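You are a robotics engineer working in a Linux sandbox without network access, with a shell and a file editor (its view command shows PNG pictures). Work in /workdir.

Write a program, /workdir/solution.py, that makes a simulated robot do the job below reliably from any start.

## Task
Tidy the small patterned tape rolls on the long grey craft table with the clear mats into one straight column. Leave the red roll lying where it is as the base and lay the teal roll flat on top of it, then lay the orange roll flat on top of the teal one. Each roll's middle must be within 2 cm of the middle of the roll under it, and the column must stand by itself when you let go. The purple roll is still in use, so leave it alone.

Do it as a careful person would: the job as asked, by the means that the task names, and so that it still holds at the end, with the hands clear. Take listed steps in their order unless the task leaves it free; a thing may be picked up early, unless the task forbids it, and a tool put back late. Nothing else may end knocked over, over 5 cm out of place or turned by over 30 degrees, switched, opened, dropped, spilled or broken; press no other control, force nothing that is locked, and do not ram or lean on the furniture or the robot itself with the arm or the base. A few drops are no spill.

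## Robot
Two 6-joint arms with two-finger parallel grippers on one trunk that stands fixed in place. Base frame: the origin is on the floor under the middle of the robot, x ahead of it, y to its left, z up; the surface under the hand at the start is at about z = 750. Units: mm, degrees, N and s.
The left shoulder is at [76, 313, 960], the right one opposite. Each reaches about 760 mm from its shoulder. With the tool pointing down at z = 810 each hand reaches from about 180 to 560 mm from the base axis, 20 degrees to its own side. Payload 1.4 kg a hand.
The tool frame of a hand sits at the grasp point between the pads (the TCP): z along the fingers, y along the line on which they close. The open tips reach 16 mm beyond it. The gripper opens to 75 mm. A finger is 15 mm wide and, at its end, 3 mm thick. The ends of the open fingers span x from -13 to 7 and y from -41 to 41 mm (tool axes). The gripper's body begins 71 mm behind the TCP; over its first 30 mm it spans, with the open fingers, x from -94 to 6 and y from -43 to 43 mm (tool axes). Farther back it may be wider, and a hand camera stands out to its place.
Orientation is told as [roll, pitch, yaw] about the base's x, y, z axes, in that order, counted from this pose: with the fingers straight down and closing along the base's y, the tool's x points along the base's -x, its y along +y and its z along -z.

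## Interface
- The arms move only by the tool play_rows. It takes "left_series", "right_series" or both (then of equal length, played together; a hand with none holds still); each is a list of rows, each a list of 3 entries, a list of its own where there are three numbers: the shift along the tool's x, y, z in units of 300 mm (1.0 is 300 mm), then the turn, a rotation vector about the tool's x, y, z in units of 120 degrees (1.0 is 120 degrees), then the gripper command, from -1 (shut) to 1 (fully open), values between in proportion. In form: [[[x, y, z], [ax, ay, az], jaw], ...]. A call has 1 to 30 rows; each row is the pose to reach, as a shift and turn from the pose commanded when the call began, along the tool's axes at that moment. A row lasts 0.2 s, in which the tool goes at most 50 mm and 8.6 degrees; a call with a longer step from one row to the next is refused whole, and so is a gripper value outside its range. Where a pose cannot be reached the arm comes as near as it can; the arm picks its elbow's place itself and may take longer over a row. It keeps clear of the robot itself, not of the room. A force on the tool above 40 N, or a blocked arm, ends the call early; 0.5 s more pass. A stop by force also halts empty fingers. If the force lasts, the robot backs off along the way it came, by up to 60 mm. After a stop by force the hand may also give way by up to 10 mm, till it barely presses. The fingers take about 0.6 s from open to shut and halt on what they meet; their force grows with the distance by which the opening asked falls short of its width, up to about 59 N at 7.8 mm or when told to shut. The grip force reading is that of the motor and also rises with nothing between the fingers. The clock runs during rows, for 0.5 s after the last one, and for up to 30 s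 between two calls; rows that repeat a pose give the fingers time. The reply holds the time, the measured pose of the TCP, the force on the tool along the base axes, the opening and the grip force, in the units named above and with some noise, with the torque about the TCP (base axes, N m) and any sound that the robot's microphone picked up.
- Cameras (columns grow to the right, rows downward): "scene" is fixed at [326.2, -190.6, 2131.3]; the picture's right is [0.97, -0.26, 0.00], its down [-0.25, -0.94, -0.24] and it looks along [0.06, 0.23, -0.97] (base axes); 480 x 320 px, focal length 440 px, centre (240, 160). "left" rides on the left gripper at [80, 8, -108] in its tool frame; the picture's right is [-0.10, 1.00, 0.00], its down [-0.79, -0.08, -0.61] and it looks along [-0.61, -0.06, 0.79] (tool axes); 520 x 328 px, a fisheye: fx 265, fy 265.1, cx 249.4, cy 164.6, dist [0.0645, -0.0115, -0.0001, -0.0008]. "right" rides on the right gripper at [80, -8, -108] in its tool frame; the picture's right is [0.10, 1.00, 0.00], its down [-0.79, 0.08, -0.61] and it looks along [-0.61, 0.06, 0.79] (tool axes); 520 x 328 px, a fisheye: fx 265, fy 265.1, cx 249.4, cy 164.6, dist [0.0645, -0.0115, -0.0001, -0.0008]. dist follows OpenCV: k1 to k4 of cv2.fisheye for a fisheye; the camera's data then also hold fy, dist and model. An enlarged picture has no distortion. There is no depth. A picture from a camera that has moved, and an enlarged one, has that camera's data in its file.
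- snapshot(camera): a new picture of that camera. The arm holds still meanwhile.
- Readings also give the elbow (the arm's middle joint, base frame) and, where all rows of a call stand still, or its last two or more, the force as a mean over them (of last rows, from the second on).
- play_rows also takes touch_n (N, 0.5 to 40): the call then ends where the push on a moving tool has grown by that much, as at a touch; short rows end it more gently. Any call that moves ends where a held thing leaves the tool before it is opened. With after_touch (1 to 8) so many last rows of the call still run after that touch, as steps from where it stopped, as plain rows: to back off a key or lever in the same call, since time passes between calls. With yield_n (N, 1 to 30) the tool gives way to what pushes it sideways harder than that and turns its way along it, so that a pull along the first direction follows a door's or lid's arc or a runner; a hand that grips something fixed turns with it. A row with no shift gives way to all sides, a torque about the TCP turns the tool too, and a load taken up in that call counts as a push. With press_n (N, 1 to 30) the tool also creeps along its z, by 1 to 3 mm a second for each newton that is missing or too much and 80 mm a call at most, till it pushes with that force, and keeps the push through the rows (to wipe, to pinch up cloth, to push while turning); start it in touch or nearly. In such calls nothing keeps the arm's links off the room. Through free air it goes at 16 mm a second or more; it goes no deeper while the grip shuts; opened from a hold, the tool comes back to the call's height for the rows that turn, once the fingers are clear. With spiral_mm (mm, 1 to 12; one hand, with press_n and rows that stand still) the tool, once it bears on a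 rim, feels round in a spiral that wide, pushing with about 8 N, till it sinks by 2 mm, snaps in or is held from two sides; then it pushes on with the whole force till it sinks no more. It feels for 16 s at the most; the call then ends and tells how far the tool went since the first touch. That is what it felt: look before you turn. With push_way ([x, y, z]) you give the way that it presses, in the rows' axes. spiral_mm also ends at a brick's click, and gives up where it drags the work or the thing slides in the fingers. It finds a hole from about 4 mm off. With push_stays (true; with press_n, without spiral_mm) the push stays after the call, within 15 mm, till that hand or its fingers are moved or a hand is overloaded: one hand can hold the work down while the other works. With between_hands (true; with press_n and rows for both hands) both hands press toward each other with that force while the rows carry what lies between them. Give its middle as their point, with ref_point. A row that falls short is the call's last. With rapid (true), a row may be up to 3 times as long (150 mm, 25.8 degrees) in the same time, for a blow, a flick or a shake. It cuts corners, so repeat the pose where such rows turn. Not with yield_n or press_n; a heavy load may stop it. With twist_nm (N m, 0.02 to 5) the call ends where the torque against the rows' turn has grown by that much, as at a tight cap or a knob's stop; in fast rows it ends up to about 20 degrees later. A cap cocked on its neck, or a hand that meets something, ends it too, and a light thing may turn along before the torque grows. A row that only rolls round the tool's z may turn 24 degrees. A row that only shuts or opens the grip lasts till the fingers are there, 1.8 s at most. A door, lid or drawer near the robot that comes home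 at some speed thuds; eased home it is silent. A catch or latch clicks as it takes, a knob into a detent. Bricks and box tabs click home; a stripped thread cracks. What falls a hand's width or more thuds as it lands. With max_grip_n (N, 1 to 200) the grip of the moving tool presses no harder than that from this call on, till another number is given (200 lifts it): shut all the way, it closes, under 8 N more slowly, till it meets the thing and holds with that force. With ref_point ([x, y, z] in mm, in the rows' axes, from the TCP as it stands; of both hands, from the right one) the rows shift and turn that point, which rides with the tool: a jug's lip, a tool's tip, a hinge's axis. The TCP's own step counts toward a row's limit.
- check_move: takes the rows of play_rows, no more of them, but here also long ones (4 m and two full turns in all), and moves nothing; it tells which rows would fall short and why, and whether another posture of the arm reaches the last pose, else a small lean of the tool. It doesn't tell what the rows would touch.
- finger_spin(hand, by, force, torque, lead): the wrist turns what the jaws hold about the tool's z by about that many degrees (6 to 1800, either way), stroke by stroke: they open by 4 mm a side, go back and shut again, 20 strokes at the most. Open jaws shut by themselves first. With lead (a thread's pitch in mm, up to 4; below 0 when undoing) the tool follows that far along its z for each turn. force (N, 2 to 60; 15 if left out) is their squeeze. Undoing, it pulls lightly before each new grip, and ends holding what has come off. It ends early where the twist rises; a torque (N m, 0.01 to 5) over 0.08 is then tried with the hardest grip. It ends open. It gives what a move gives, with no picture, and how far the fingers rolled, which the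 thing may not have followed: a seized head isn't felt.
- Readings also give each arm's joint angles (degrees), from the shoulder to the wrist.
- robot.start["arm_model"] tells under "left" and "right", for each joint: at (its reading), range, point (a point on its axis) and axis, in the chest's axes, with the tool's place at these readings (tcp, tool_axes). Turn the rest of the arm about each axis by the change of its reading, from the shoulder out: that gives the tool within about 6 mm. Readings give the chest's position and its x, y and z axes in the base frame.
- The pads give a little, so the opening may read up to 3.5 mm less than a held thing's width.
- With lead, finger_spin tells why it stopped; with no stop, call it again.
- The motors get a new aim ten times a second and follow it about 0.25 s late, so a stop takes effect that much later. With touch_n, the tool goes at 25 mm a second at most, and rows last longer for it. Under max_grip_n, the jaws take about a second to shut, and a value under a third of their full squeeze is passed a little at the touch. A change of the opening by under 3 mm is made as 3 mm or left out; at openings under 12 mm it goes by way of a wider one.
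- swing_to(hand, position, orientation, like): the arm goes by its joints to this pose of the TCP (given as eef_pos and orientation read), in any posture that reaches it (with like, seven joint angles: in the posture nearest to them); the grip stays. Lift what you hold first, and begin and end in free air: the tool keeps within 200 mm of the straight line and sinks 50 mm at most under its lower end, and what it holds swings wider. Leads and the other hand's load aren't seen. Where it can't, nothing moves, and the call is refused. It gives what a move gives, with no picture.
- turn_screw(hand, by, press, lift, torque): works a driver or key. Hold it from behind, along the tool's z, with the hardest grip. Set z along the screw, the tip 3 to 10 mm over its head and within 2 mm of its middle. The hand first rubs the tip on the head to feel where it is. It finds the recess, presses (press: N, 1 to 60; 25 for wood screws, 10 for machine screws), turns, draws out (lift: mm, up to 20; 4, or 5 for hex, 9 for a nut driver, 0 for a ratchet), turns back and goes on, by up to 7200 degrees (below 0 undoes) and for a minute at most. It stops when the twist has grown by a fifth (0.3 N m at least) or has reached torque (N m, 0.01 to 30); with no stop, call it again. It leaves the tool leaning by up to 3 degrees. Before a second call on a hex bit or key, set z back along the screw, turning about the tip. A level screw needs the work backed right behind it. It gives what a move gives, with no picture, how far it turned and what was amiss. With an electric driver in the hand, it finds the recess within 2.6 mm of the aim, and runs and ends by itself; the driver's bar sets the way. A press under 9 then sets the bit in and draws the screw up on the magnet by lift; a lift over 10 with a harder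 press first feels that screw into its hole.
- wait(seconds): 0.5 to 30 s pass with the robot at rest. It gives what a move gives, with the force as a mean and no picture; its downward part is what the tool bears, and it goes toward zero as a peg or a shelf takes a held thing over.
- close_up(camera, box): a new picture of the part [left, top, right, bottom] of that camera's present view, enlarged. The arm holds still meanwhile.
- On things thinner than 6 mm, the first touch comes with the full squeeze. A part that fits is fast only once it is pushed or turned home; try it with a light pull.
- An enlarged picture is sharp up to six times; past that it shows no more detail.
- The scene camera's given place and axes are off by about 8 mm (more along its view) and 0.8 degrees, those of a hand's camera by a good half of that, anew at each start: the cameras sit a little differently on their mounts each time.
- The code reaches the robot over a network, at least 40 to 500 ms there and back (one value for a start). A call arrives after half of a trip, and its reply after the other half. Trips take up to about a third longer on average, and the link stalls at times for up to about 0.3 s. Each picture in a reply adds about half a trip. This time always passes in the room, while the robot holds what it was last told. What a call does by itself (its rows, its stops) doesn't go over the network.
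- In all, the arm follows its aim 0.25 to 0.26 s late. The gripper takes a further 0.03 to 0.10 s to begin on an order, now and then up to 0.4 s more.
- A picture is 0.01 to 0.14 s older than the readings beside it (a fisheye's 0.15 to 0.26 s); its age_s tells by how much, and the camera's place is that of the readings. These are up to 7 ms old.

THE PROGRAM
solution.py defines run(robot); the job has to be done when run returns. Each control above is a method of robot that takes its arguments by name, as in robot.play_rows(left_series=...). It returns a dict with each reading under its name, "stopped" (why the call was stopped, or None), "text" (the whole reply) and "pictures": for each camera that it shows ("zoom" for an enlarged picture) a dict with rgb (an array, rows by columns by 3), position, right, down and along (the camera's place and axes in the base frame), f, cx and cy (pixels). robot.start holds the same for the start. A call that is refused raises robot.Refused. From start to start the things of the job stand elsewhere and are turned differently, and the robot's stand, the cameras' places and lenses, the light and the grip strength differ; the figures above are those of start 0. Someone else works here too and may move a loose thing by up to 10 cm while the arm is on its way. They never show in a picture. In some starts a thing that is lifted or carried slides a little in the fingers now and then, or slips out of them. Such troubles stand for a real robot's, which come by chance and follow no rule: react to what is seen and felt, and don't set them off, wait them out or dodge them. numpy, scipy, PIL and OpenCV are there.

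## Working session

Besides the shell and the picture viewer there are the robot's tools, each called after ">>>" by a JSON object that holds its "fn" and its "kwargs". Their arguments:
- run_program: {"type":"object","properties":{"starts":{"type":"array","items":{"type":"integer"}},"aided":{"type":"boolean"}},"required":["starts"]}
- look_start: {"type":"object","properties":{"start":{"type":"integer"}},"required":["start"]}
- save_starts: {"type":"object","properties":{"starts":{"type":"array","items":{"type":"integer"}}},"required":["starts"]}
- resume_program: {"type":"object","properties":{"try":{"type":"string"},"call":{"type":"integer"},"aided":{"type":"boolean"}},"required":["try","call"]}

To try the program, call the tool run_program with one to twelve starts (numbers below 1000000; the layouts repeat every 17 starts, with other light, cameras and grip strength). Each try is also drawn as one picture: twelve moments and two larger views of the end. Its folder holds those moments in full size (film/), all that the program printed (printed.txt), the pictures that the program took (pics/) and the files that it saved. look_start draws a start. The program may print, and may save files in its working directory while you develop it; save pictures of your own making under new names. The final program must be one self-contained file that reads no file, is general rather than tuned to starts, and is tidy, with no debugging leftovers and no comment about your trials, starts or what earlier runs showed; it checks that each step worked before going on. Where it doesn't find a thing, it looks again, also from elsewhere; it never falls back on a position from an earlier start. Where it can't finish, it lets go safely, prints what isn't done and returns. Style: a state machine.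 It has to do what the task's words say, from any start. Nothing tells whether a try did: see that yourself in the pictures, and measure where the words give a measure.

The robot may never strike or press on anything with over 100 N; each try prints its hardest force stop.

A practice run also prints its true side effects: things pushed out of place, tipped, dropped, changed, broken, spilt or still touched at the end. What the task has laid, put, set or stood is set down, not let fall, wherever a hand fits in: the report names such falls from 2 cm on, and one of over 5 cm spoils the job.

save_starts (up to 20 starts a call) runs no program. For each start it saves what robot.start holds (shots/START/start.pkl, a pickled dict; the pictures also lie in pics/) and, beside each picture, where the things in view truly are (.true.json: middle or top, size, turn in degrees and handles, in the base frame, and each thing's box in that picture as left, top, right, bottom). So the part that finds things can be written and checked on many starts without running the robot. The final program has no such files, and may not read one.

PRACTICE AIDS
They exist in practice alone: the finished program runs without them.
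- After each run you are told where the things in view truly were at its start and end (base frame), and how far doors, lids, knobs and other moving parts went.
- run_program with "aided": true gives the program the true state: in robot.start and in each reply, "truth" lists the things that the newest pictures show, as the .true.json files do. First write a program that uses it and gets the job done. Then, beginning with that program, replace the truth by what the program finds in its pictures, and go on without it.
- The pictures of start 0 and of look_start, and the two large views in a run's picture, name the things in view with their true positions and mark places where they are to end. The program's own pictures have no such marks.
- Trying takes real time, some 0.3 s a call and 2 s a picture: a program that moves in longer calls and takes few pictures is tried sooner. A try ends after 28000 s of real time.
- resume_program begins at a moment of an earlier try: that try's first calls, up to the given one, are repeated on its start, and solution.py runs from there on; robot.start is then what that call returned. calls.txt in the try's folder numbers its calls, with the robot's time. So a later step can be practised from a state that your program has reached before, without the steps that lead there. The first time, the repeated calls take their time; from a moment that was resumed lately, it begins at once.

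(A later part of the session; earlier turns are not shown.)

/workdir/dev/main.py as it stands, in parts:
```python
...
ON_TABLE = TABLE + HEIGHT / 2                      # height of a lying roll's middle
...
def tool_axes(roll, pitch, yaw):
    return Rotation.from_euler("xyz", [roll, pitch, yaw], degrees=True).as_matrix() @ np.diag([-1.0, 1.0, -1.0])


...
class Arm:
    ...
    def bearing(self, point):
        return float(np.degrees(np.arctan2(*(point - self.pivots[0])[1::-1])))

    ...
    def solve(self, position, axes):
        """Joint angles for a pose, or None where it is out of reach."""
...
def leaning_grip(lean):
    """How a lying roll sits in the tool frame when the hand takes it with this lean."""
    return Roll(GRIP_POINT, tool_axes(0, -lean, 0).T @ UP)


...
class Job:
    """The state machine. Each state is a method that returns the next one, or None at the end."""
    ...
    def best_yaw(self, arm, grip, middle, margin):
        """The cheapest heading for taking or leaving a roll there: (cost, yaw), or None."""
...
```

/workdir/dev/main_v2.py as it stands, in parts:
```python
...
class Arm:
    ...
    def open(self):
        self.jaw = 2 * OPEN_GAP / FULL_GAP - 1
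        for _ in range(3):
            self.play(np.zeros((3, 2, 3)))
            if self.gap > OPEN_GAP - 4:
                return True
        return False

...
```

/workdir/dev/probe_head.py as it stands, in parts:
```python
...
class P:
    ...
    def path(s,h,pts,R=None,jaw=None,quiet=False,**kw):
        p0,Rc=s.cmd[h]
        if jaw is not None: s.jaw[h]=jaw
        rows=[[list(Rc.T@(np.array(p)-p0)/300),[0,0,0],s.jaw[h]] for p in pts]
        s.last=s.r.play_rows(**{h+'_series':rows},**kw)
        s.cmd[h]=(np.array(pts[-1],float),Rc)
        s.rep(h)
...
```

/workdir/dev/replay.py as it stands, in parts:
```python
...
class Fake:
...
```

```bash
cd /workdir && python3 - <<'E'
import pickle,numpy as np,cv2
st,log=pickle.load(open('runs/013_start30/log.pkl','rb'))
a=log[121][2]['pictures']['scene']['rgb']; b=log[122][2]['pictures']['zoom']['rgb']
print(log[122][1],b.shape)
cv2.imwrite('/tmp/o.png',np.hstack([cv2.resize(a,(960,640)),cv2.resize(b,(960,640))])[...,::-1])
E
grep JOINT_PLAY dev/main_v2.py | head -1; cat dev/fric2.py; sed -n '/^LOST/,/^TAKE/p' runs/013_start31/dev.txt | cut -c1-330
```

```text
{'camera': 'scene', 'box': [297, 260, 387, 320]} (320, 480, 3)
JOINT_PLAY = np.radians([0.12, 0.65, 0.45, 0.35, 0.27, 0.25])   # lead that friction asks for
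import sys; sys.path.insert(0,'dev')
from main import *
import pickle, glob
from scipy.optimize import least_squares
np.set_printoptions(linewidth=200,suppress=True,precision=2)
class Fake:
    def __init__(s,st): s.start=st
def ik(a,p,R,q):
    w=np.repeat([1.,200.],3)
    for _ in range(20):
        t,A,J=a.forward(q); e=w*np.r_[p-t,rotvec(R@A.T)]
        if np.linalg.norm(e)<0.02: break
        J=w[:,None]*J; q=q+np.linalg.solve(J.T@J+np.eye(6),J.T@e)
    return q
D=[]
for r in sys.argv[1:]:
    st,log=pickle.load(open(f'{r}/log.pkl','rb'))
    for side in ('left','right'):
        a=Arm(Fake(st),side); p,R=a.position.copy(),a.read_axes.copy(); q=ik(a,p,R,a.angles); seq=[]
        for k,kw,rep in log[:110]:
            if k!='play_rows' or side+'_series' not in kw: continue
            if rep['stopped']: break
            qs=[]
            for sh,ro,j in kw[side+'_series']:
                P,A=p+R@np.array(sh)*300,R@turn(np.radians(120*np.array(ro))); q=ik(a,P,A,q); qs.append(q)
            p,R=P,A; a.read(rep); m=ik(a,a.position,a.read_axes,q)
            seq.append((np.degrees(qs),np.degrees(m),a.forward(m)[2],a.position.copy(),j))
        if len(seq)>8: D.append((r,side,seq))
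pickle.dump(D,open('/tmp/D.pkl','wb'))
def sim(seq,j,play,soft=0):
    x=seq[0][0][0][j]; out=[]
    for qs,m,J,pos,jaw in seq:
        for q in qs[:,j]: x=np.clip(x,q-play,q+play)
        out.append(m[j]-x)
    return np.array(out)[1:]
for r,side,seq in D:
    best=[];res=[]
    for j in range(6):
        ps=np.arange(0,1.5,0.02); s=[sim(seq,j,p).std() for p in ps]; best.append(ps[np.argmin(s)]); res.append(min(s))
    print(r,side,len(seq),'play',np.array(best),'res',np.array(res))
LOST call 30 t 44.1
   move l [508.2 -31.  883.4] by [ 0.  0. 45.] err [-1.4  1.  -7.4] [0.4 0.3 0. ] gap 0.0 1.0
   move l [506.8 -30.  883.4] by [0.  0.  7.4] err [ 0.1 -0.3 -0.3] [-0.   0.1 -0. ] gap 0.0 0.4
SURVEY call 32 t 46.9
   move l [290. 450. 930.] by [-216.9  480.3   46.9] err [-0.4 -0.5  2.2] [-0.5 -0.   0.4] gap 0.0 0.6
   rolls {'red': array([489.9, -54. , 761.4]), 'orange': array([ 494.9, -141.6,  759.5]), 'purple': array([675.8, -18.5, 759.5]), 'teal': array([493.9, -39.6, 776.4])}
PLAN call 37 t 52.3
   plan teal -> red right 20 31
APPROACH call 37 t 52.3
   move r [470.6 -53.6 859.5] by [180.4 396.2 -72. ] err [-0.7 -0.3 -1.2] [-0.3  0.3 -0.2] gap 68.1 0.0
   mount [array([ 0. , -1.7,  0.2])]
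   look 40 skew [ 1.1 -2.1 -0.4] red [492.5 -40.9 760.6] t0.0 s0.86 v0.75 | orange [ 519.3 -122.5  756.3] t3.6 s0.95 v1.00 | teal [519.1 -14.7 768.7] t19.9 s0.89 v1.00 
      true [[512.0, -25.0, 769.0], [490.0, -50.0, 759.0], [519.0, -130.0, 759.0], [702.0, -1.0, 759.0]]
   move r [495.1 -29.6 851.6] by [25.2 24.3 -6.7] err [2.4 0.8 0.6] [ 0.  -0.4 -0.2] gap 68.1 0.1
   mount [array([-0.2, -1.1,  0.4])]
   look 42 skew [ 2.6 -2.7 -1.1] red [492.7 -40.9 758.6] t0.0 s0.62 v0.86 | orange [ 518.1 -122.7  758.1] t1.6 s0.95 v0.48 | teal [518.6 -15.2 767.3] t20.1 s0.89 v0.84 
      true [[512.0, -25.0, 769.0], [490.0, -50.0, 759.0], [519.0, -130.0, 759.0], [702.0, -1.0, 759.0]]
   plan teal -> red right 25 32
DESCEND call 42 t 61.3
   move r [515.5 -16.6 825.1] by [ 18.   12.2 -27.1] err [-2.9 -1.5 -1.1] [-0.2  0.3  0.1] gap 68.1 0.0
   mount [array([-0.2, -1.5, -0.9])]
   look 44 skew [ 2.4  0.2 -1. ] red [487.3 -42.5 759. ] t0.0 s0.61 v0.99 | orange [ 513.6 -123.8  760.5] t2.9 s0.59 v0.13 | teal [511.6 -18.  768.5] t23.5 s0.81 v0.86 
      true [[512.0, -25.0, 769.0], [490.0, -50.0, 759.0], [519.0, -130.0, 759.0], [702.0, -1.0, 759.0]]
   move r [508.8 -19.7 805.4] by [ -3.8  -1.6 -18.6] err [-0.1  0.6 -1.3] [-0.   0.2  0. ] gap 68.1 0.1
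   look 46 skew [ 2.3  0.5 -1. ] red [487.8 -45.  760.7] t0.0 s0.63 v1.00 | teal [512.7 -20.3 770.1] t23.5 s0.80 v0.86 
      true [[512.0, -25.0, 769.0], [490.0, -50.0, 759.0], [519.0, -130.0, 759.0], [702.0, -1.0, 759.0]]
   move r [510. -22. 783.] by [  1.3  -2.9 -21.1] err [2.5 2.  2.4] [ 0.6 -0.6  0.3] gap 68.1 0.1
   look 48 skew [ 2.1  0.6 -0.8] red [487.1 -44.6 759.4] t0.0 s0.64 v1.00 | teal [523.2 -13.3 761.3] t22.5 s0.68 v0.87 
      true [[512.0, -25.0, 769.0], [490.0, -50.0, 759.0], [519.0, -130.0, 759.0], [702.0, -1.0, 759.0]]
BACK_OFF call 48 t 66.8
   move r [512.5 -20.  830.4] by [ 0.  0. 45.] err [ 0.4 -0.3 -1.2] [-0.3  0.3 -0. ] gap 68.1 0.0
PLAN call 49 t 69.0
   plan teal -> red right 20 32
APPROACH call 49 t 69.0
   move r [500.2 -27.6 844.3] by [-12.8  -7.4  14.9] err [-0.3  0.9  4.2] [ 0.1 -0.3 -0.3] gap 68.1 0.0
   look 52 skew [ 2.4 -0.6 -1. ] red [490.9 -42.3 759.3] t0.0 s0.61 v0.90 | orange [ 518.1 -124.8  757.1] t1.3 s0.92 v0.55 | teal [518.6 -14.9 760.2] t5.2 s0.54 v0.76 
      true [[512.0, -25.0, 769.0], [490.0, -50.0, 759.0], [519.0, -130.0, 759.0], [702.0, -1.0, 759.0]]
   plan teal -> red right 20 32
DESCEND call 52 t 71.5
   move r [516.5 -16.1 818.2] by [ 16.6  10.6 -30.3] err [ 0.2  0.5 -3.7] [-0.1  0.1  0.1] gap 68.1 0.0
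   look 54 skew [ 2.4 -0.6 -1. ] red [487.6 -42.3 758.3] t0.9 s0.60 v0.97 | teal [511.6 -18.  768.6] t22.9 s0.79 v0.86 
      true [[512.0, -25.0, 769.0], [490.0, -50.0, 759.0], [519.0, -130.0, 759.0], [702.0, -1.0, 759.0]]
   move r [509.5 -19.1 826.6] by [-7.2 -3.5 12.1] err [-1.2 -1.5 -3.4] [-0.3  0.4 -0. ] gap 68.1 0.0
   look 56 skew [ 2.1  0.3 -0.8] red [487.4 -42.5 759.9] t0.0 s0.62 v1.00 | orange [ 515.1 -124.1  757.2] t1.0 s0.83 v0.18 | teal [511.8 -17.9 769.3] t23.5 s0.81 v0.86 
      true [[512.0, -25.0, 769.0], [490.0, -50.0, 759.0], [519.0, -130.0, 759.0], [702.0, -1.0, 759.0]]
   move r [509.9 -19.  806.4] by [  1.6   1.6 -16.8] err [2.1 1.6 4.8] [ 0.5 -0.8  0.1] gap 68.1 0.1
   look 58 skew [ 2.1  0.3 -0.8] red [486.5 -42.6 758.8] t0.5 s0.58 v1.00 | orange [ 513.7 -124.2  757.1] t0.0 s0.93 v0.12 
      true [[512.0, -25.0, 769.0], [490.0, -50.0, 759.0], [519.0, -130.0, 759.0], [702.0, -1.0, 759.0]]
BACK_OFF call 58 t 77.2
   move r [512.  -17.4 856.2] by [ 0.  0. 45.] err [ 0.   0.1 -1.9] [-0.4  0.6 -0.2] gap 68.1 0.1
PLAN call 59 t 79.5
   plan teal -> red right 20 32
APPROACH call 59 t 79.5
   move r [488.8 -32.3 852.4] by [-23.3 -15.   -2.2] err [ 0.3 -0.7 -1.4] [-0.1  0.   0. ] gap 68.1 0.0
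   look 62 skew [ 3.1 -1.7 -1.2] red [493.1 -45.1 760.4] t0.0 s0.64 v1.00 | orange [ 519.2 -127.1  759.4] t3.2 s0.90 v0.73 | teal [519.1 -19.5 768.3] t21.3 s0.90 v0.84 
      true [[512.0, -25.0, 769.0], [490.0, -50.0, 759.0], [519.0, -130.0, 759.0], [702.0, -1.0, 759.0]]
   plan teal -> red right 20 31
DESCEND call 62 t 82.0
   move r [516.8 -20.6 826.3] by [ 27.7  12.4 -24.7] err [0.8 1.  0.3] [ 0.3 -0.4 -0.1] gap 68.1 0.1
   look 64 skew [ 3.1 -1.7 -1.2] red [490.6 -44.3 757.7] t2.2 s0.59 v0.90 | orange [ 517.7 -125.8  759.3] t0.1 s0.53 v0.12 | teal [514.5 -19.9 768.3] t22.2 s0.81 v0.86 
      true [[512.0, -25.0, 769.0], [490.0, -50.0, 759.0], [519.0, -130.0, 759.0], [702.0, -1.0, 759.0]]
   move r [512.7 -21.  805.4] by [ -4.9  -1.4 -21.2] err [-0.5  0.7 -0.2] [-0.3  0.4  0.2] gap 68.1 0.1
   look 66 skew [ 1.6  0.1 -0.7] red [487.1 -44.5 758.8] t0.0 s0.62 v1.00 | orange [ 512.6 -125.9  758.5] t2.3 s0.88 v0.12 | teal [511.5 -20.  768.5] t23.4 s0.80 v0.86 
      true [[512.0, -25.0, 769.0], [490.0, -50.0, 759.0], [519.0, -130.0, 759.0], [702.0, -1.0, 759.0]]
   move r [509.7 -21.1 781.6] by [ -2.5  -0.8 -23.6] err [-1.6 -2.1 -3.9] [-0.2  0.5 -0.2] gap 68.1 0.1
   look 68 skew [ 1.6  0.1 -0.7] red [486.3 -42.5 760.3] t0.5 s0.60 v1.00 | teal [512.  -17.1 769.5] t22.9 s0.81 v0.87 
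      true [[512.0, -25.0, 769.0], [490.0, -50.0, 759.0], [519.0, -130.0, 759.0], [702.0, -1.0, 759.0]]
   move r [510.3 -18.1 782.5] by [2.2 5.1 4.8] err [0.9 1.6 5. ] [ 0.2 -0.6  0.3] gap 68.1 0.1
   look 70 skew [ 1.9  0.3 -0.8] red [485.7 -42.6 759. ] t0.0 s0.63 v1.00 | teal [510.3 -17.9 768.6] t23.4 s0.82 v0.86 
      true [[512.0, -25.0, 769.0], [490.0, -50.0, 759.0], [519.0, -130.0, 759.0], [702.0, -1.0, 759.0]]
   move r [508.5 -18.9 781.7] by [-2.7 -2.4 -5.8] err [ 0.4 -1.  -0.4] [ 0.   0.  -0.1] gap 68.1 0.0
   look 72 skew [ 2.   0.5 -0.8] red [486.7 -44.3 760.1] t0.0 s0.62 v1.00 | teal [511.7 -19.4 769.4] t23.4 s0.83 v0.86 
      true [[512.0, -25.0, 769.0], [490.0, -50.0, 759.0], [519.0, -130.0, 759.0], [702.0, -1.0, 759.0]]
TAKE call 72 t 91.6
```

View /tmp/o.png

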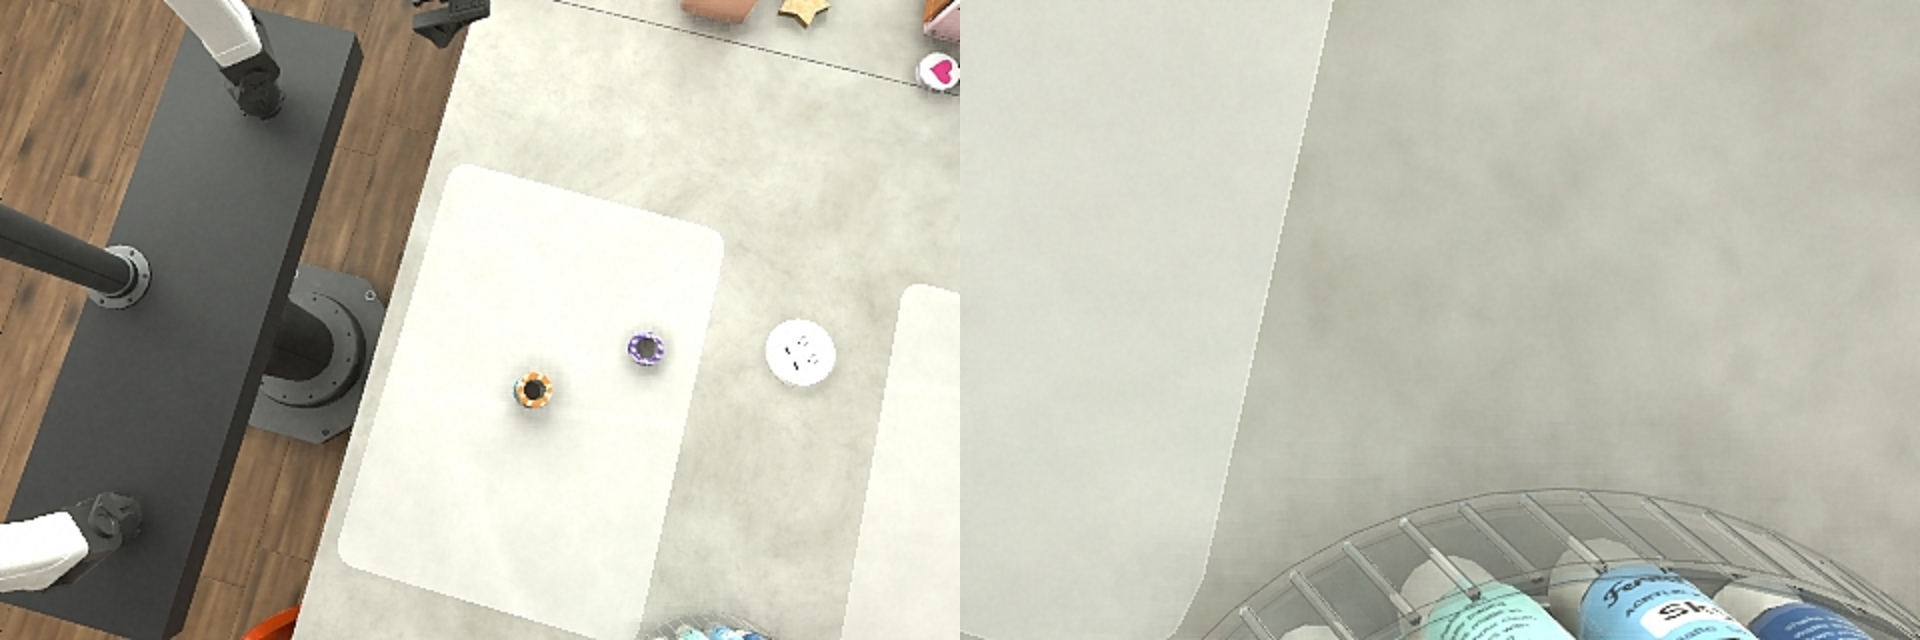

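```bash
cd /workdir && export OMP_NUM_THREADS=1; python3 dev/fric2.py runs/013_* runs/012_* | cut -c1-150
```

```text
runs/013_start30 left 19 play [0.14 1.02 0.32 0.36 0.22 0.18] res [0.11 0.34 0.56 0.44 0.14 0.16]
runs/013_start30 right 44 play [0.12 0.8  0.36 0.34 0.44 0.18] res [0.1  0.33 0.4  0.35 0.14 0.15]
runs/013_start31 left 19 play [0.1  0.7  0.14 0.06 0.32 0.4 ] res [0.06 0.25 0.37 0.25 0.18 0.08]
runs/013_start31 right 43 play [0.14 0.82 0.3  0.3  0.22 0.18] res [0.07 0.22 0.29 0.3  0.15 0.11]
runs/013_start32 left 29 play [0.22 0.88 0.18 0.26 0.22 0.32] res [0.1  0.27 0.34 0.29 0.11 0.15]
runs/013_start32 right 18 play [0.18 0.86 0.28 0.24 0.2  0.24] res [0.1  0.2  0.28 0.23 0.11 0.13]
runs/013_start33 left 51 play [0.16 0.86 0.42 0.36 0.14 0.24] res [0.1  0.32 0.37 0.33 0.18 0.15]
runs/013_start33 right 12 play [0.2  0.96 0.24 0.18 0.24 0.28] res [0.11 0.28 0.26 0.3  0.17 0.16]
runs/013_start34 left 49 play [0.14 0.84 0.58 0.44 0.28 0.3 ] res [0.14 0.38 0.66 0.44 0.16 0.17]
runs/013_start35 left 50 play [0.14 0.8  0.18 0.14 0.26 0.2 ] res [0.1  0.25 0.31 0.24 0.13 0.14]
runs/012_start17 left 15 play [0.34 0.66 0.34 0.26 0.28 0.42] res [0.08 0.12 0.25 0.27 0.11 0.13]
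runs/012_start17 right 24 play [0.24 0.78 0.62 0.48 0.3  0.24] res [0.09 0.25 0.3  0.2  0.16 0.12]
runs/012_start18 left 31 play [0.14 0.88 0.22 0.22 0.22 0.26] res [0.09 0.24 0.36 0.29 0.2  0.14]
runs/012_start19 left 17 play [0.12 0.7  0.16 0.22 0.3  0.4 ] res [0.1  0.28 0.61 0.31 0.09 0.12]
runs/012_start19 right 15 play [0.18 0.94 0.38 0.58 0.12 0.18] res [0.11 0.19 0.35 0.29 0.09 0.11]
runs/012_start20 left 16 play [0.2  0.86 0.48 0.38 0.24 0.22] res [0.06 0.24 0.3  0.29 0.13 0.11]
runs/012_start20 right 18 play [0.2  0.84 0.58 0.48 0.24 0.28] res [0.08 0.23 0.26 0.28 0.09 0.1 ]
runs/012_start21 left 17 play [0.26 0.8  0.28 0.24 0.32 0.22] res [0.07 0.24 0.22 0.23 0.06 0.11]
runs/012_start21 right 17 play [0.28 0.86 0.26 0.14 0.24 0.18] res [0.08 0.22 0.35 0.28 0.09 0.14]
runs/012_start22 left 31 play [0.1  0.84 0.4  0.28 0.22 0.22] res [0.1  0.28 0.44 0.34 0.17 0.14]
runs/012_start23 right 34 play [0.22 0.82 0.42 0.34 0.22 0.24] res [0.12 0.27 0.33 0.29 0.12 0.11]
runs/012_start24 left 18 play [0.2  0.92 0.46 0.48 0.2  0.26] res [0.13 0.36 0.31 0.4  0.15 0.11]
runs/012_start24 right 31 play [0.16 0.82 0.36 0.3  0.16 0.28] res [0.1  0.3  0.31 0.23 0.14 0.11]
runs/012_start25 left 31 play [0.18 0.78 0.34 0.28 0.2  0.28] res [0.1  0.37 0.42 0.31 0.12 0.14]
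runs/012_start27 right 31 play [0.22 0.84 0.34 0.22 0.42 0.2 ] res [0.12 0.18 0.27 0.22 0.17 0.14]
runs/012_start28 left 31 play [0.32 0.76 0.56 0.34 0.3  0.34] res [0.08 0.32 0.53 0.38 0.12 0.13]
runs/012_start29 left 23 play [0.2  0.7  0.46 0.28 0.34 0.2 ] res [0.08 0.2  0.31 0.2  0.11 0.1 ]
runs/012_start29 right 16 play [0.18 1.04 0.02 0.1  0.4  0.22] res [0.05 0.32 0.42 0.35 0.07 0.17]
```

```bash
cd /workdir && python3 - <<'E'
import pickle,numpy as np
np.set_printoptions(linewidth=200,suppress=True,precision=2)
D=pickle.load(open('/tmp/D.pkl','rb'))
for r,side,seq in D[:1]+D[8:9]:
    print(r,side); pm=None
    for qs,m,J,pos,jaw in seq[:34]:
        if pm is not None: print(len(qs),jaw<0,pos.round(0),'dcmd',(qs[-1]-pq)[:4],'dmeas',(m-pm)[:4],'cmd-meas',(qs[-1]-m)[:4])
        pm,pq=m,qs[-1]
E
```

```text
runs/013_start30 left
3 False [287. 450. 924.] dcmd [0. 0. 0. 0.] dmeas [-0.11  0.41  0.13 -0.1 ] cmd-meas [ 0.12  0.32 -0.57  0.19]
21 False [433.  22. 842.] dcmd [ 71.46  38.04 -23.51 -26.23] dmeas [ 71.43  37.55 -23.41 -26.48] cmd-meas [ 0.15  0.81 -0.67  0.45]
4 False [451.   5. 817.] dcmd [ -1.03   9.64 -10.94   4.98] dmeas [ -0.7    9.75 -11.5    5.53] cmd-meas [-0.18  0.69 -0.11 -0.11]
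3 False [449.   7. 796.] dcmd [ 0.01  1.57  3.23 -4.64] dmeas [-0.09  1.61  2.45 -4.06] cmd-meas [-0.08  0.66  0.67 -0.69]
3 False [446.   6. 773.] dcmd [ 0.41  2.65  1.38 -4.03] dmeas [ 0.27  2.28  1.92 -4.31] cmd-meas [ 0.05  1.03  0.12 -0.41]
3 True [446.   6. 773.] dcmd [0. 0. 0. 0.] dmeas [ 0.05 -0.    0.08 -0.08] cmd-meas [ 0.    1.03  0.04 -0.33]
4 True [447.   5. 807.] dcmd [-0.01 -5.53 -3.03  6.74] dmeas [ 0.   -3.43 -2.62  6.16] cmd-meas [-0.01 -1.07 -0.37  0.26]
5 True [504. -48. 812.] dcmd [  1.57  19.81 -34.4   15.92] dmeas [  1.31  17.32 -33.23  15.36] cmd-meas [ 0.26  1.42 -1.53  0.83]
7 True [530.  -4. 803.] dcmd [-6.1  -1.78  2.63 -1.98] dmeas [-5.56 -0.12  2.25 -1.69] cmd-meas [-0.29 -0.24 -1.15  0.54]
3 True [540.  -6. 813.] dcmd [-0.42  3.19 -5.5   3.48] dmeas [-0.43  1.29 -4.59  2.41] cmd-meas [-0.27  1.65 -2.06  1.61]
3 True [535.  -1. 803.] dcmd [-0.04 -3.19  4.78 -3.09] dmeas [-0.16 -0.55  3.07 -1.61] cmd-meas [-0.16 -0.98 -0.35  0.13]
3 True [539.  -7. 805.] dcmd [ 0.42  3.15 -2.42  0.46] dmeas [ 0.23  1.33 -2.82  0.88] cmd-meas [ 0.03  0.84  0.05 -0.29]
3 True [532.  -2. 790.] dcmd [ 0.1  -2.74  4.64 -3.09] dmeas [ 0.03 -0.61  4.42 -2.81] cmd-meas [ 0.09 -1.3   0.27 -0.56]
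3 True [539.  -7. 807.] dcmd [ 0.09  2.79 -4.81  3.52] dmeas [ 0.08  0.17 -3.82  2.46] cmd-meas [ 0.1   1.32 -0.71  0.5 ]
5 True [534.  -5. 788.] dcmd [ 0.12 -0.41  5.55 -5.28] dmeas [ 0.13 -0.2   4.86 -4.85] cmd-meas [ 0.09  1.11 -0.02  0.08]
3 False [534.  -5. 785.] dcmd [0. 0. 0. 0.] dmeas [ 0.01  0.18  0.12 -0.01] cmd-meas [ 0.08  0.93 -0.14  0.08]
5 False [533.  -4. 822.] dcmd [ 0.01 -3.93 -5.14  7.54] dmeas [ 0.   -2.2  -4.5   7.21] cmd-meas [ 0.1  -0.8  -0.77  0.42]
23 False [289. 450. 922.] dcmd [-68.8  -63.59  68.9    3.76] dmeas [-68.32 -65.07  68.69   3.89] cmd-meas [-0.38  0.69 -0.56  0.28]
runs/013_start34 left
3 False [290. 452. 931.] dcmd [0. 0. 0. 0.] dmeas [ 0.04 -0.05  0.09 -0.04] cmd-meas [ 0.45 -0.83  0.52 -0.17]
11 False [482. 355. 842.] dcmd [ 26.79  39.53 -26.46 -12.38] dmeas [ 26.87  37.79 -25.16 -12.88] cmd-meas [ 0.38  0.92 -0.78  0.32]
3 False [498. 327. 841.] dcmd [ 3.85  3.36 -4.97  1.82] dmeas [ 4.13  2.91 -4.26  1.35] cmd-meas [ 0.1   1.37 -1.5   0.79]
5 False [527. 330. 816.] dcmd [-0.44  7.46 -6.3  -1.76] dmeas [-0.24  8.14 -7.76 -0.38] cmd-meas [-0.1   0.69 -0.03 -0.6 ]
3 False [521. 330. 793.] dcmd [-0.08  1.05  4.25 -4.54] dmeas [-0.03  1.32  3.52 -4.54] cmd-meas [-0.14  0.42  0.69 -0.6 ]
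3 False [522. 330. 772.] dcmd [-0.11  2.44  1.14 -3.58] dmeas [-0.02  2.41  1.   -3.5 ] cmd-meas [-0.23  0.46  0.84 -0.68]
3 True [521. 330. 770.] dcmd [0. 0. 0. 0.] dmeas [-0.19  0.05  0.54 -0.59] cmd-meas [-0.05  0.41  0.3  -0.09]
5 True [523. 331. 808.] dcmd [ 0.04 -5.38 -3.32  6.88] dmeas [ 0.   -3.78 -2.93  6.51] cmd-meas [-0.01 -1.19 -0.09  0.28]
12 True [552. 132. 806.] dcmd [ 22.78  15.59 -25.03  11.51] dmeas [ 22.68  13.6  -24.74  11.69] cmd-meas [ 0.09  0.8  -0.39  0.1 ]
10 True [540.  47. 806.] dcmd [  9.26   7.94 -15.42   7.32] dmeas [  9.28   7.09 -13.36   6.  ] cmd-meas [ 0.08  1.65 -2.45  1.42]
3 True [538.  45. 798.] dcmd [ 0.29 -0.62  3.38 -3.04] dmeas [ 0.36  0.18  1.32 -1.5 ] cmd-meas [ 0.01  0.84 -0.39 -0.12]
3 True [532.  63. 799.] dcmd [-1.72 -5.94  8.28 -3.57] dmeas [-1.56 -4.03  7.71 -3.3 ] cmd-meas [-0.15 -1.07  0.19 -0.4 ]
3 True [531.  62. 802.] dcmd [ 0.44 -0.14 -1.32  1.31] dmeas [ 0.18 -0.58  0.24  0.34] cmd-meas [ 0.11 -0.63 -1.38  0.58]
2 False [531.  62. 803.] dcmd [0. 0. 0. 0.] dmeas [ 0.01 -0.08  0.04 -0.07] cmd-meas [ 0.11 -0.56 -1.42  0.64]
4 False [533.  62. 833.] dcmd [-0.01 -1.8  -3.49  5.3 ] dmeas [-0.04 -1.06 -5.    5.96] cmd-meas [ 0.14 -1.3   0.08 -0.03]
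6 True [534.  60. 839.] dcmd [0. 0. 0. 0.] dmeas [ 0.04 -0.63 -0.08  0.01] cmd-meas [ 0.1  -0.67  0.16 -0.04]
5 True [532.  61. 879.] dcmd [-0.01 -0.15 -8.96  9.64] dmeas [ 0.01 -0.59 -8.05  9.14] cmd-meas [ 0.08 -0.22 -0.74  0.46]
21 True [290. 449. 928.] dcmd [-61.03 -63.    77.94 -15.16] dmeas [-60.52 -62.95  77.74 -14.8 ] cmd-meas [-0.44 -0.28 -0.54  0.1 ]
3 False [290. 449. 928.] dcmd [0. 0. 0. 0.] dmeas [-0.06 -0.05 -0.01 -0.01] cmd-meas [-0.38 -0.23 -0.53  0.11]
19 False [508. 112. 842.] dcmd [ 56.2   53.37 -49.94   0.33] dmeas [ 55.62  52.15 -49.76   0.01] cmd-meas [ 0.21  0.99 -0.71  0.43]
8 False [532.  61. 830.] dcmd [  4.69  10.78 -16.84   3.1 ] dmeas [  4.7   10.9  -16.91   3.2 ] cmd-meas [ 0.19  0.87 -0.64  0.33]
3 False [531.  61. 813.] dcmd [-0.01  0.76  3.8  -4.39] dmeas [ 0.08  0.49  3.23 -4.03] cmd-meas [ 0.1   1.13 -0.08 -0.04]
4 False [530.  63. 786.] dcmd [-0.45  1.53  3.17 -4.7 ] dmeas [-0.17  1.57  3.32 -4.89] cmd-meas [-0.18  1.09 -0.22  0.15]
3 True [528.  63. 782.] dcmd [0. 0. 0. 0.] dmeas [ 0.02  0.55 -0.24  0.4 ] cmd-meas [-0.2   0.54  0.02 -0.25]
3 True [529.  63. 804.] dcmd [ 0.02 -3.09 -2.77  4.03] dmeas [ 0.01 -1.44 -2.52  3.96] cmd-meas [-0.19 -1.11 -0.22 -0.17]
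4 True [566. 104. 802.] dcmd [ -5.81   8.83 -13.61   7.26] dmeas [ -6.     6.04 -11.02   5.34] cmd-meas [-0.    1.67 -2.81  1.75]
7 True [543.  51. 807.] dcmd [ 6.54 -1.64  0.38 -0.12] dmeas [ 6.33 -0.03 -1.24  1.11] cmd-meas [ 0.2   0.06 -1.19  0.52]
3 True [542.  50. 796.] dcmd [ 0.15 -0.69  4.87 -4.45] dmeas [ 0.15  0.18  2.35 -2.63] cmd-meas [ 0.21 -0.81  1.33 -1.3 ]
4 True [539.  52. 783.] dcmd [-0.25 -0.01  3.21 -3.2 ] dmeas [-0.07 -0.46  3.88 -3.52] cmd-meas [ 0.03 -0.37  0.66 -0.98]
3 False [539.  52. 783.] dcmd [0. 0. 0. 0.] dmeas [0. 0. 0. 0.] cmd-meas [ 0.03 -0.37  0.66 -0.98]
5 False [536.  53. 818.] dcmd [ 0.02 -2.7  -4.76  7.31] dmeas [ 0.06 -3.27 -1.8   4.97] cmd-meas [-0.01  0.2  -2.3   1.36]
22 False [288. 449. 927.] dcmd [-61.84 -67.54  73.31  -5.35] dmeas [-61.94 -66.98  71.41  -4.14] cmd-meas [ 0.09 -0.36 -0.39  0.15]
3 False [288. 449. 927.] dcmd [0. 0. 0. 0.] dmeas [-0.04 -0.08  0.06 -0.07] cmd-meas [ 0.13 -0.28 -0.45  0.22]
```

```bash
cd /workdir && export OMP_NUM_THREADS=1; python3 dev/fric2.py runs/013_* runs/012_* runs/011_* >/dev/null; python3 - <<'E'
import pickle,numpy as np
np.set_printoptions(linewidth=200,suppress=True,precision=2)
D=pickle.load(open('/tmp/D.pkl','rb'))
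P0=np.array([0.16,0.83,0.38,0.3,0.27,0.25])
def ev(P0,gain,short=40):
    E=[]
    for r,side,seq in D:
        P=P0.copy(); pm=None; sg=np.zeros(6)
        for qs,m,J,pos,jaw in seq:
            if pm is not None:
                d=qs[-1]-pq; dm=m-pm
                new=np.where(abs(d)>0.2,np.sign(qs[-1]-qs[max(0,len(qs)-4)]+1e-6*d+ (0 if len(qs)>3 else d)),sg)
                full=abs(d)>2*P
                new=np.where(full|(new==sg),new,np.clip(sg+d/P,-1,1))
                e=(d-dm)-(new-sg)*P
                if 1<np.linalg.norm(pos-pp)<short and pos[2]>795 and abs(d).max()>0:
                    E.append((J@np.radians(e))[:3]); P=np.clip(P+gain*e*(new-sg)/4,0.3*P0,2*P0)
                sg=new
            pm,pq,pp=m,qs[-1],pos
    E=np.array(E); return len(E),E.std(0),np.percentile(abs(E[:,2]),[90,99])
for g in (0,0.3,0.6,1): print(g,ev(P0,g))
for sh in (0.7,0.83,0.95,1.05):
    for el in (0.2,0.38,0.5): print(sh,el,ev(np.array([0.16,sh,el,0.3,0.27,0.25]),0))
E
```

```text
0 (318, array([1.36, 1.13, 3.41]), array([ 4.45, 17.05]))
0.3 (318, array([1.43, 1.17, 3.43]), array([ 4.56, 16.57]))
0.6 (318, array([1.48, 1.21, 3.58]), array([ 5.19, 15.67]))
1 (318, array([1.58, 1.28, 3.95]), array([ 6.33, 15.61]))
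0.7 0.2 (318, array([1.78, 1.38, 4.31]), array([ 6.92, 15.57]))
0.7 0.38 (318, array([1.45, 1.19, 4.14]), array([ 6.31, 17.05]))
0.7 0.5 (318, array([1.78, 1.32, 4.3 ]), array([ 6.59, 18.07]))
0.83 0.2 (318, array([1.65, 1.31, 3.52]), array([ 4.83, 15.57]))
0.83 0.38 (318, array([1.36, 1.13, 3.41]), array([ 4.45, 17.05]))
0.83 0.5 (318, array([1.75, 1.29, 3.67]), array([ 4.95, 18.07]))
0.95 0.2 (318, array([1.62, 1.28, 3.41]), array([ 4.31, 15.57]))
0.95 0.38 (318, array([1.38, 1.13, 3.39]), array([ 4.65, 17.05]))
0.95 0.5 (318, array([1.8 , 1.3 , 3.71]), array([ 5.52, 18.07]))
1.05 0.2 (318, array([1.65, 1.29, 3.77]), array([ 5.59, 15.57]))
1.05 0.38 (318, array([1.46, 1.15, 3.81]), array([ 5.72, 17.05]))
1.05 0.5 (318, array([1.89, 1.34, 4.15]), array([ 6.61, 18.07]))
```

```bash
cd /workdir && cat > /tmp/reach.py <<'E'
import sys; sys.path.insert(0,'dev')
from replay import *
import json
s=pickle.load(open('shots/0/start.pkl','rb')); j=Job(Fake(s)); j.colour='teal'
for a in j.arms:
    a.angles=a.solve(np.array([290.,a.outward*450,930]),tool_axes(0,-20,a.bearing(np.array([290.,a.outward*450,930]))/2))
for y in range(0,501,50):
    row=''
    for x in range(250,801,25):
        ls=[l for l in (20,25,30,35,40,45,50,55) if j.best_yaw(j.arms[0],leaning_grip(l),np.array([x,y,ON_TABLE]),3)]
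        row+=' %3s'%(ls[0] if ls else '.')
    print('%4d'%y,row)
print('    ',''.join(' %3d'%x for x in range(250,801,25)))
for n in range(17):
    tr=json.load(open(f'shots/{n}/pics/000_scene.true.json'))['things']
    print(n,[t['centre'][:2] for t in tr if t['name']=='washi tape'],[(t['name'],t['centre']) for t in tr if t['name'] not in('washi tape','craft mat')][:2])
E
OMP_NUM_THREADS=1 python3 /tmp/reach.py
```

```text
   0   20  20  20  20  20  20  20  20  20  20  20  20  25  30  35  40  45  50   .   .   .   .   .
  50   20  20  20  20  20  20  20  20  20  20  20  20  20  25  30  35  40  45  50   .   .   .   .
 100   20  20  20  20  20  20  20  20  20  20  20  20  20  20  25  30  35  40  45  50   .   .   .
 150   20  20  20  20  20  20  20  20  20  20  20  20  20  20  20  25  30  35  45  50   .   .   .
 200   20  20  20  20  20  20  20  20  20  20  20  20  20  20  20  25  30  35  40  45   .   .   .
 250   20  20  20  20  20  20  20  20  20  20  20  20  20  20  20  25  30  35  40  45  50   .   .
 300   20  20  20  20  20  20  20  20  20  20  20  20  20  20  20  20  30  35  40  45  50   .   .
 350   20  20  20  20  20  20  20  20  20  20  20  20  20  20  20  25  30  35  40  45  50   .   .
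 400   20  20  20  20  20  20  20  20  20  20  20  20  20  20  20  25  30  35  40  45   .   .   .
 450   20  20  20  20  20  20  20  20  20  20  20  20  20  20  20  25  30  35  45  50   .   .   .
 500   20  20  20  20  20  20  20  20  20  20  20  20  20  20  25  30  35  40  45  50   .   .   .
      250 275 300 325 350 375 400 425 450 475 500 525 550 575 600 625 650 675 700 725 750 775 800
0 [[522.0, 330.0], [540.0, 50.0], [436.0, -209.0], [750.0, 175.0]] [('paint bottle', [779.0, -279.0, 817.0]), ('paint bottle', [771.0, -317.0, 817.0])]
1 [[561.0, 182.0], [490.0, 50.0], [401.0, -158.0], [667.0, -60.0]] []
2 [[466.0, 88.0], [590.0, 0.0], [441.0, -242.0], [666.0, 113.0]] []
3 [[437.0, 63.0], [540.0, 0.0], [460.0, -283.0], [591.0, 100.0]] [('scrap tub', [680.0, 730.0, 790.0])]
4 [[512.0, 76.0], [490.0, 0.0], [483.0, -230.0], [679.0, -77.0]] [('paint bottle', [729.0, -329.0, 817.0]), ('paint bottle', [721.0, -367.0, 817.0])]
5 [[528.0, 176.0], [540.0, 50.0], [424.0, -29.0], [583.0, -23.0]] []
6 [[385.0, 149.0], [540.0, -50.0], [472.0, -76.0], [673.0, 90.0]] []
7 [[409.0, 123.0], [490.0, -50.0], [412.0, -74.0], [691.0, 67.0]] []
8 [[451.0, 183.0], [590.0, 0.0], [498.0, -46.0], [690.0, 19.0]] []
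9 [[435.0, 272.0], [590.0, 50.0], [555.0, -37.0], [680.0, -56.0]] []
10 [[419.0, 66.0], [490.0, -50.0], [556.0, -280.0], [686.0, -74.0]] [('paint bottle', [729.0, -379.0, 817.0]), ('paint bottle', [749.0, -346.0, 817.0])]
11 [[597.0, 234.0], [540.0, 50.0], [519.0, -69.0], [741.0, 175.0]] []
12 [[460.0, 145.0], [490.0, 50.0], [475.0, -17.0], [613.0, -37.0]] []
13 [[364.0, 166.0], [540.0, 0.0], [630.0, -185.0], [692.0, 105.0]] []
14 [[338.0, 13.0], [490.0, -50.0], [519.0, -130.0], [702.0, -1.0]] [('paint bottle', [749.0, -346.0, 817.0])]
15 [[387.0, 247.0], [540.0, 0.0], [619.0, -80.0], [728.0, 89.0]] []
16 [[521.0, 171.0], [540.0, 0.0], [417.0, -105.0], [749.0, 54.0]] [('scrap tub', [680.0, 730.0, 790.0])]
```

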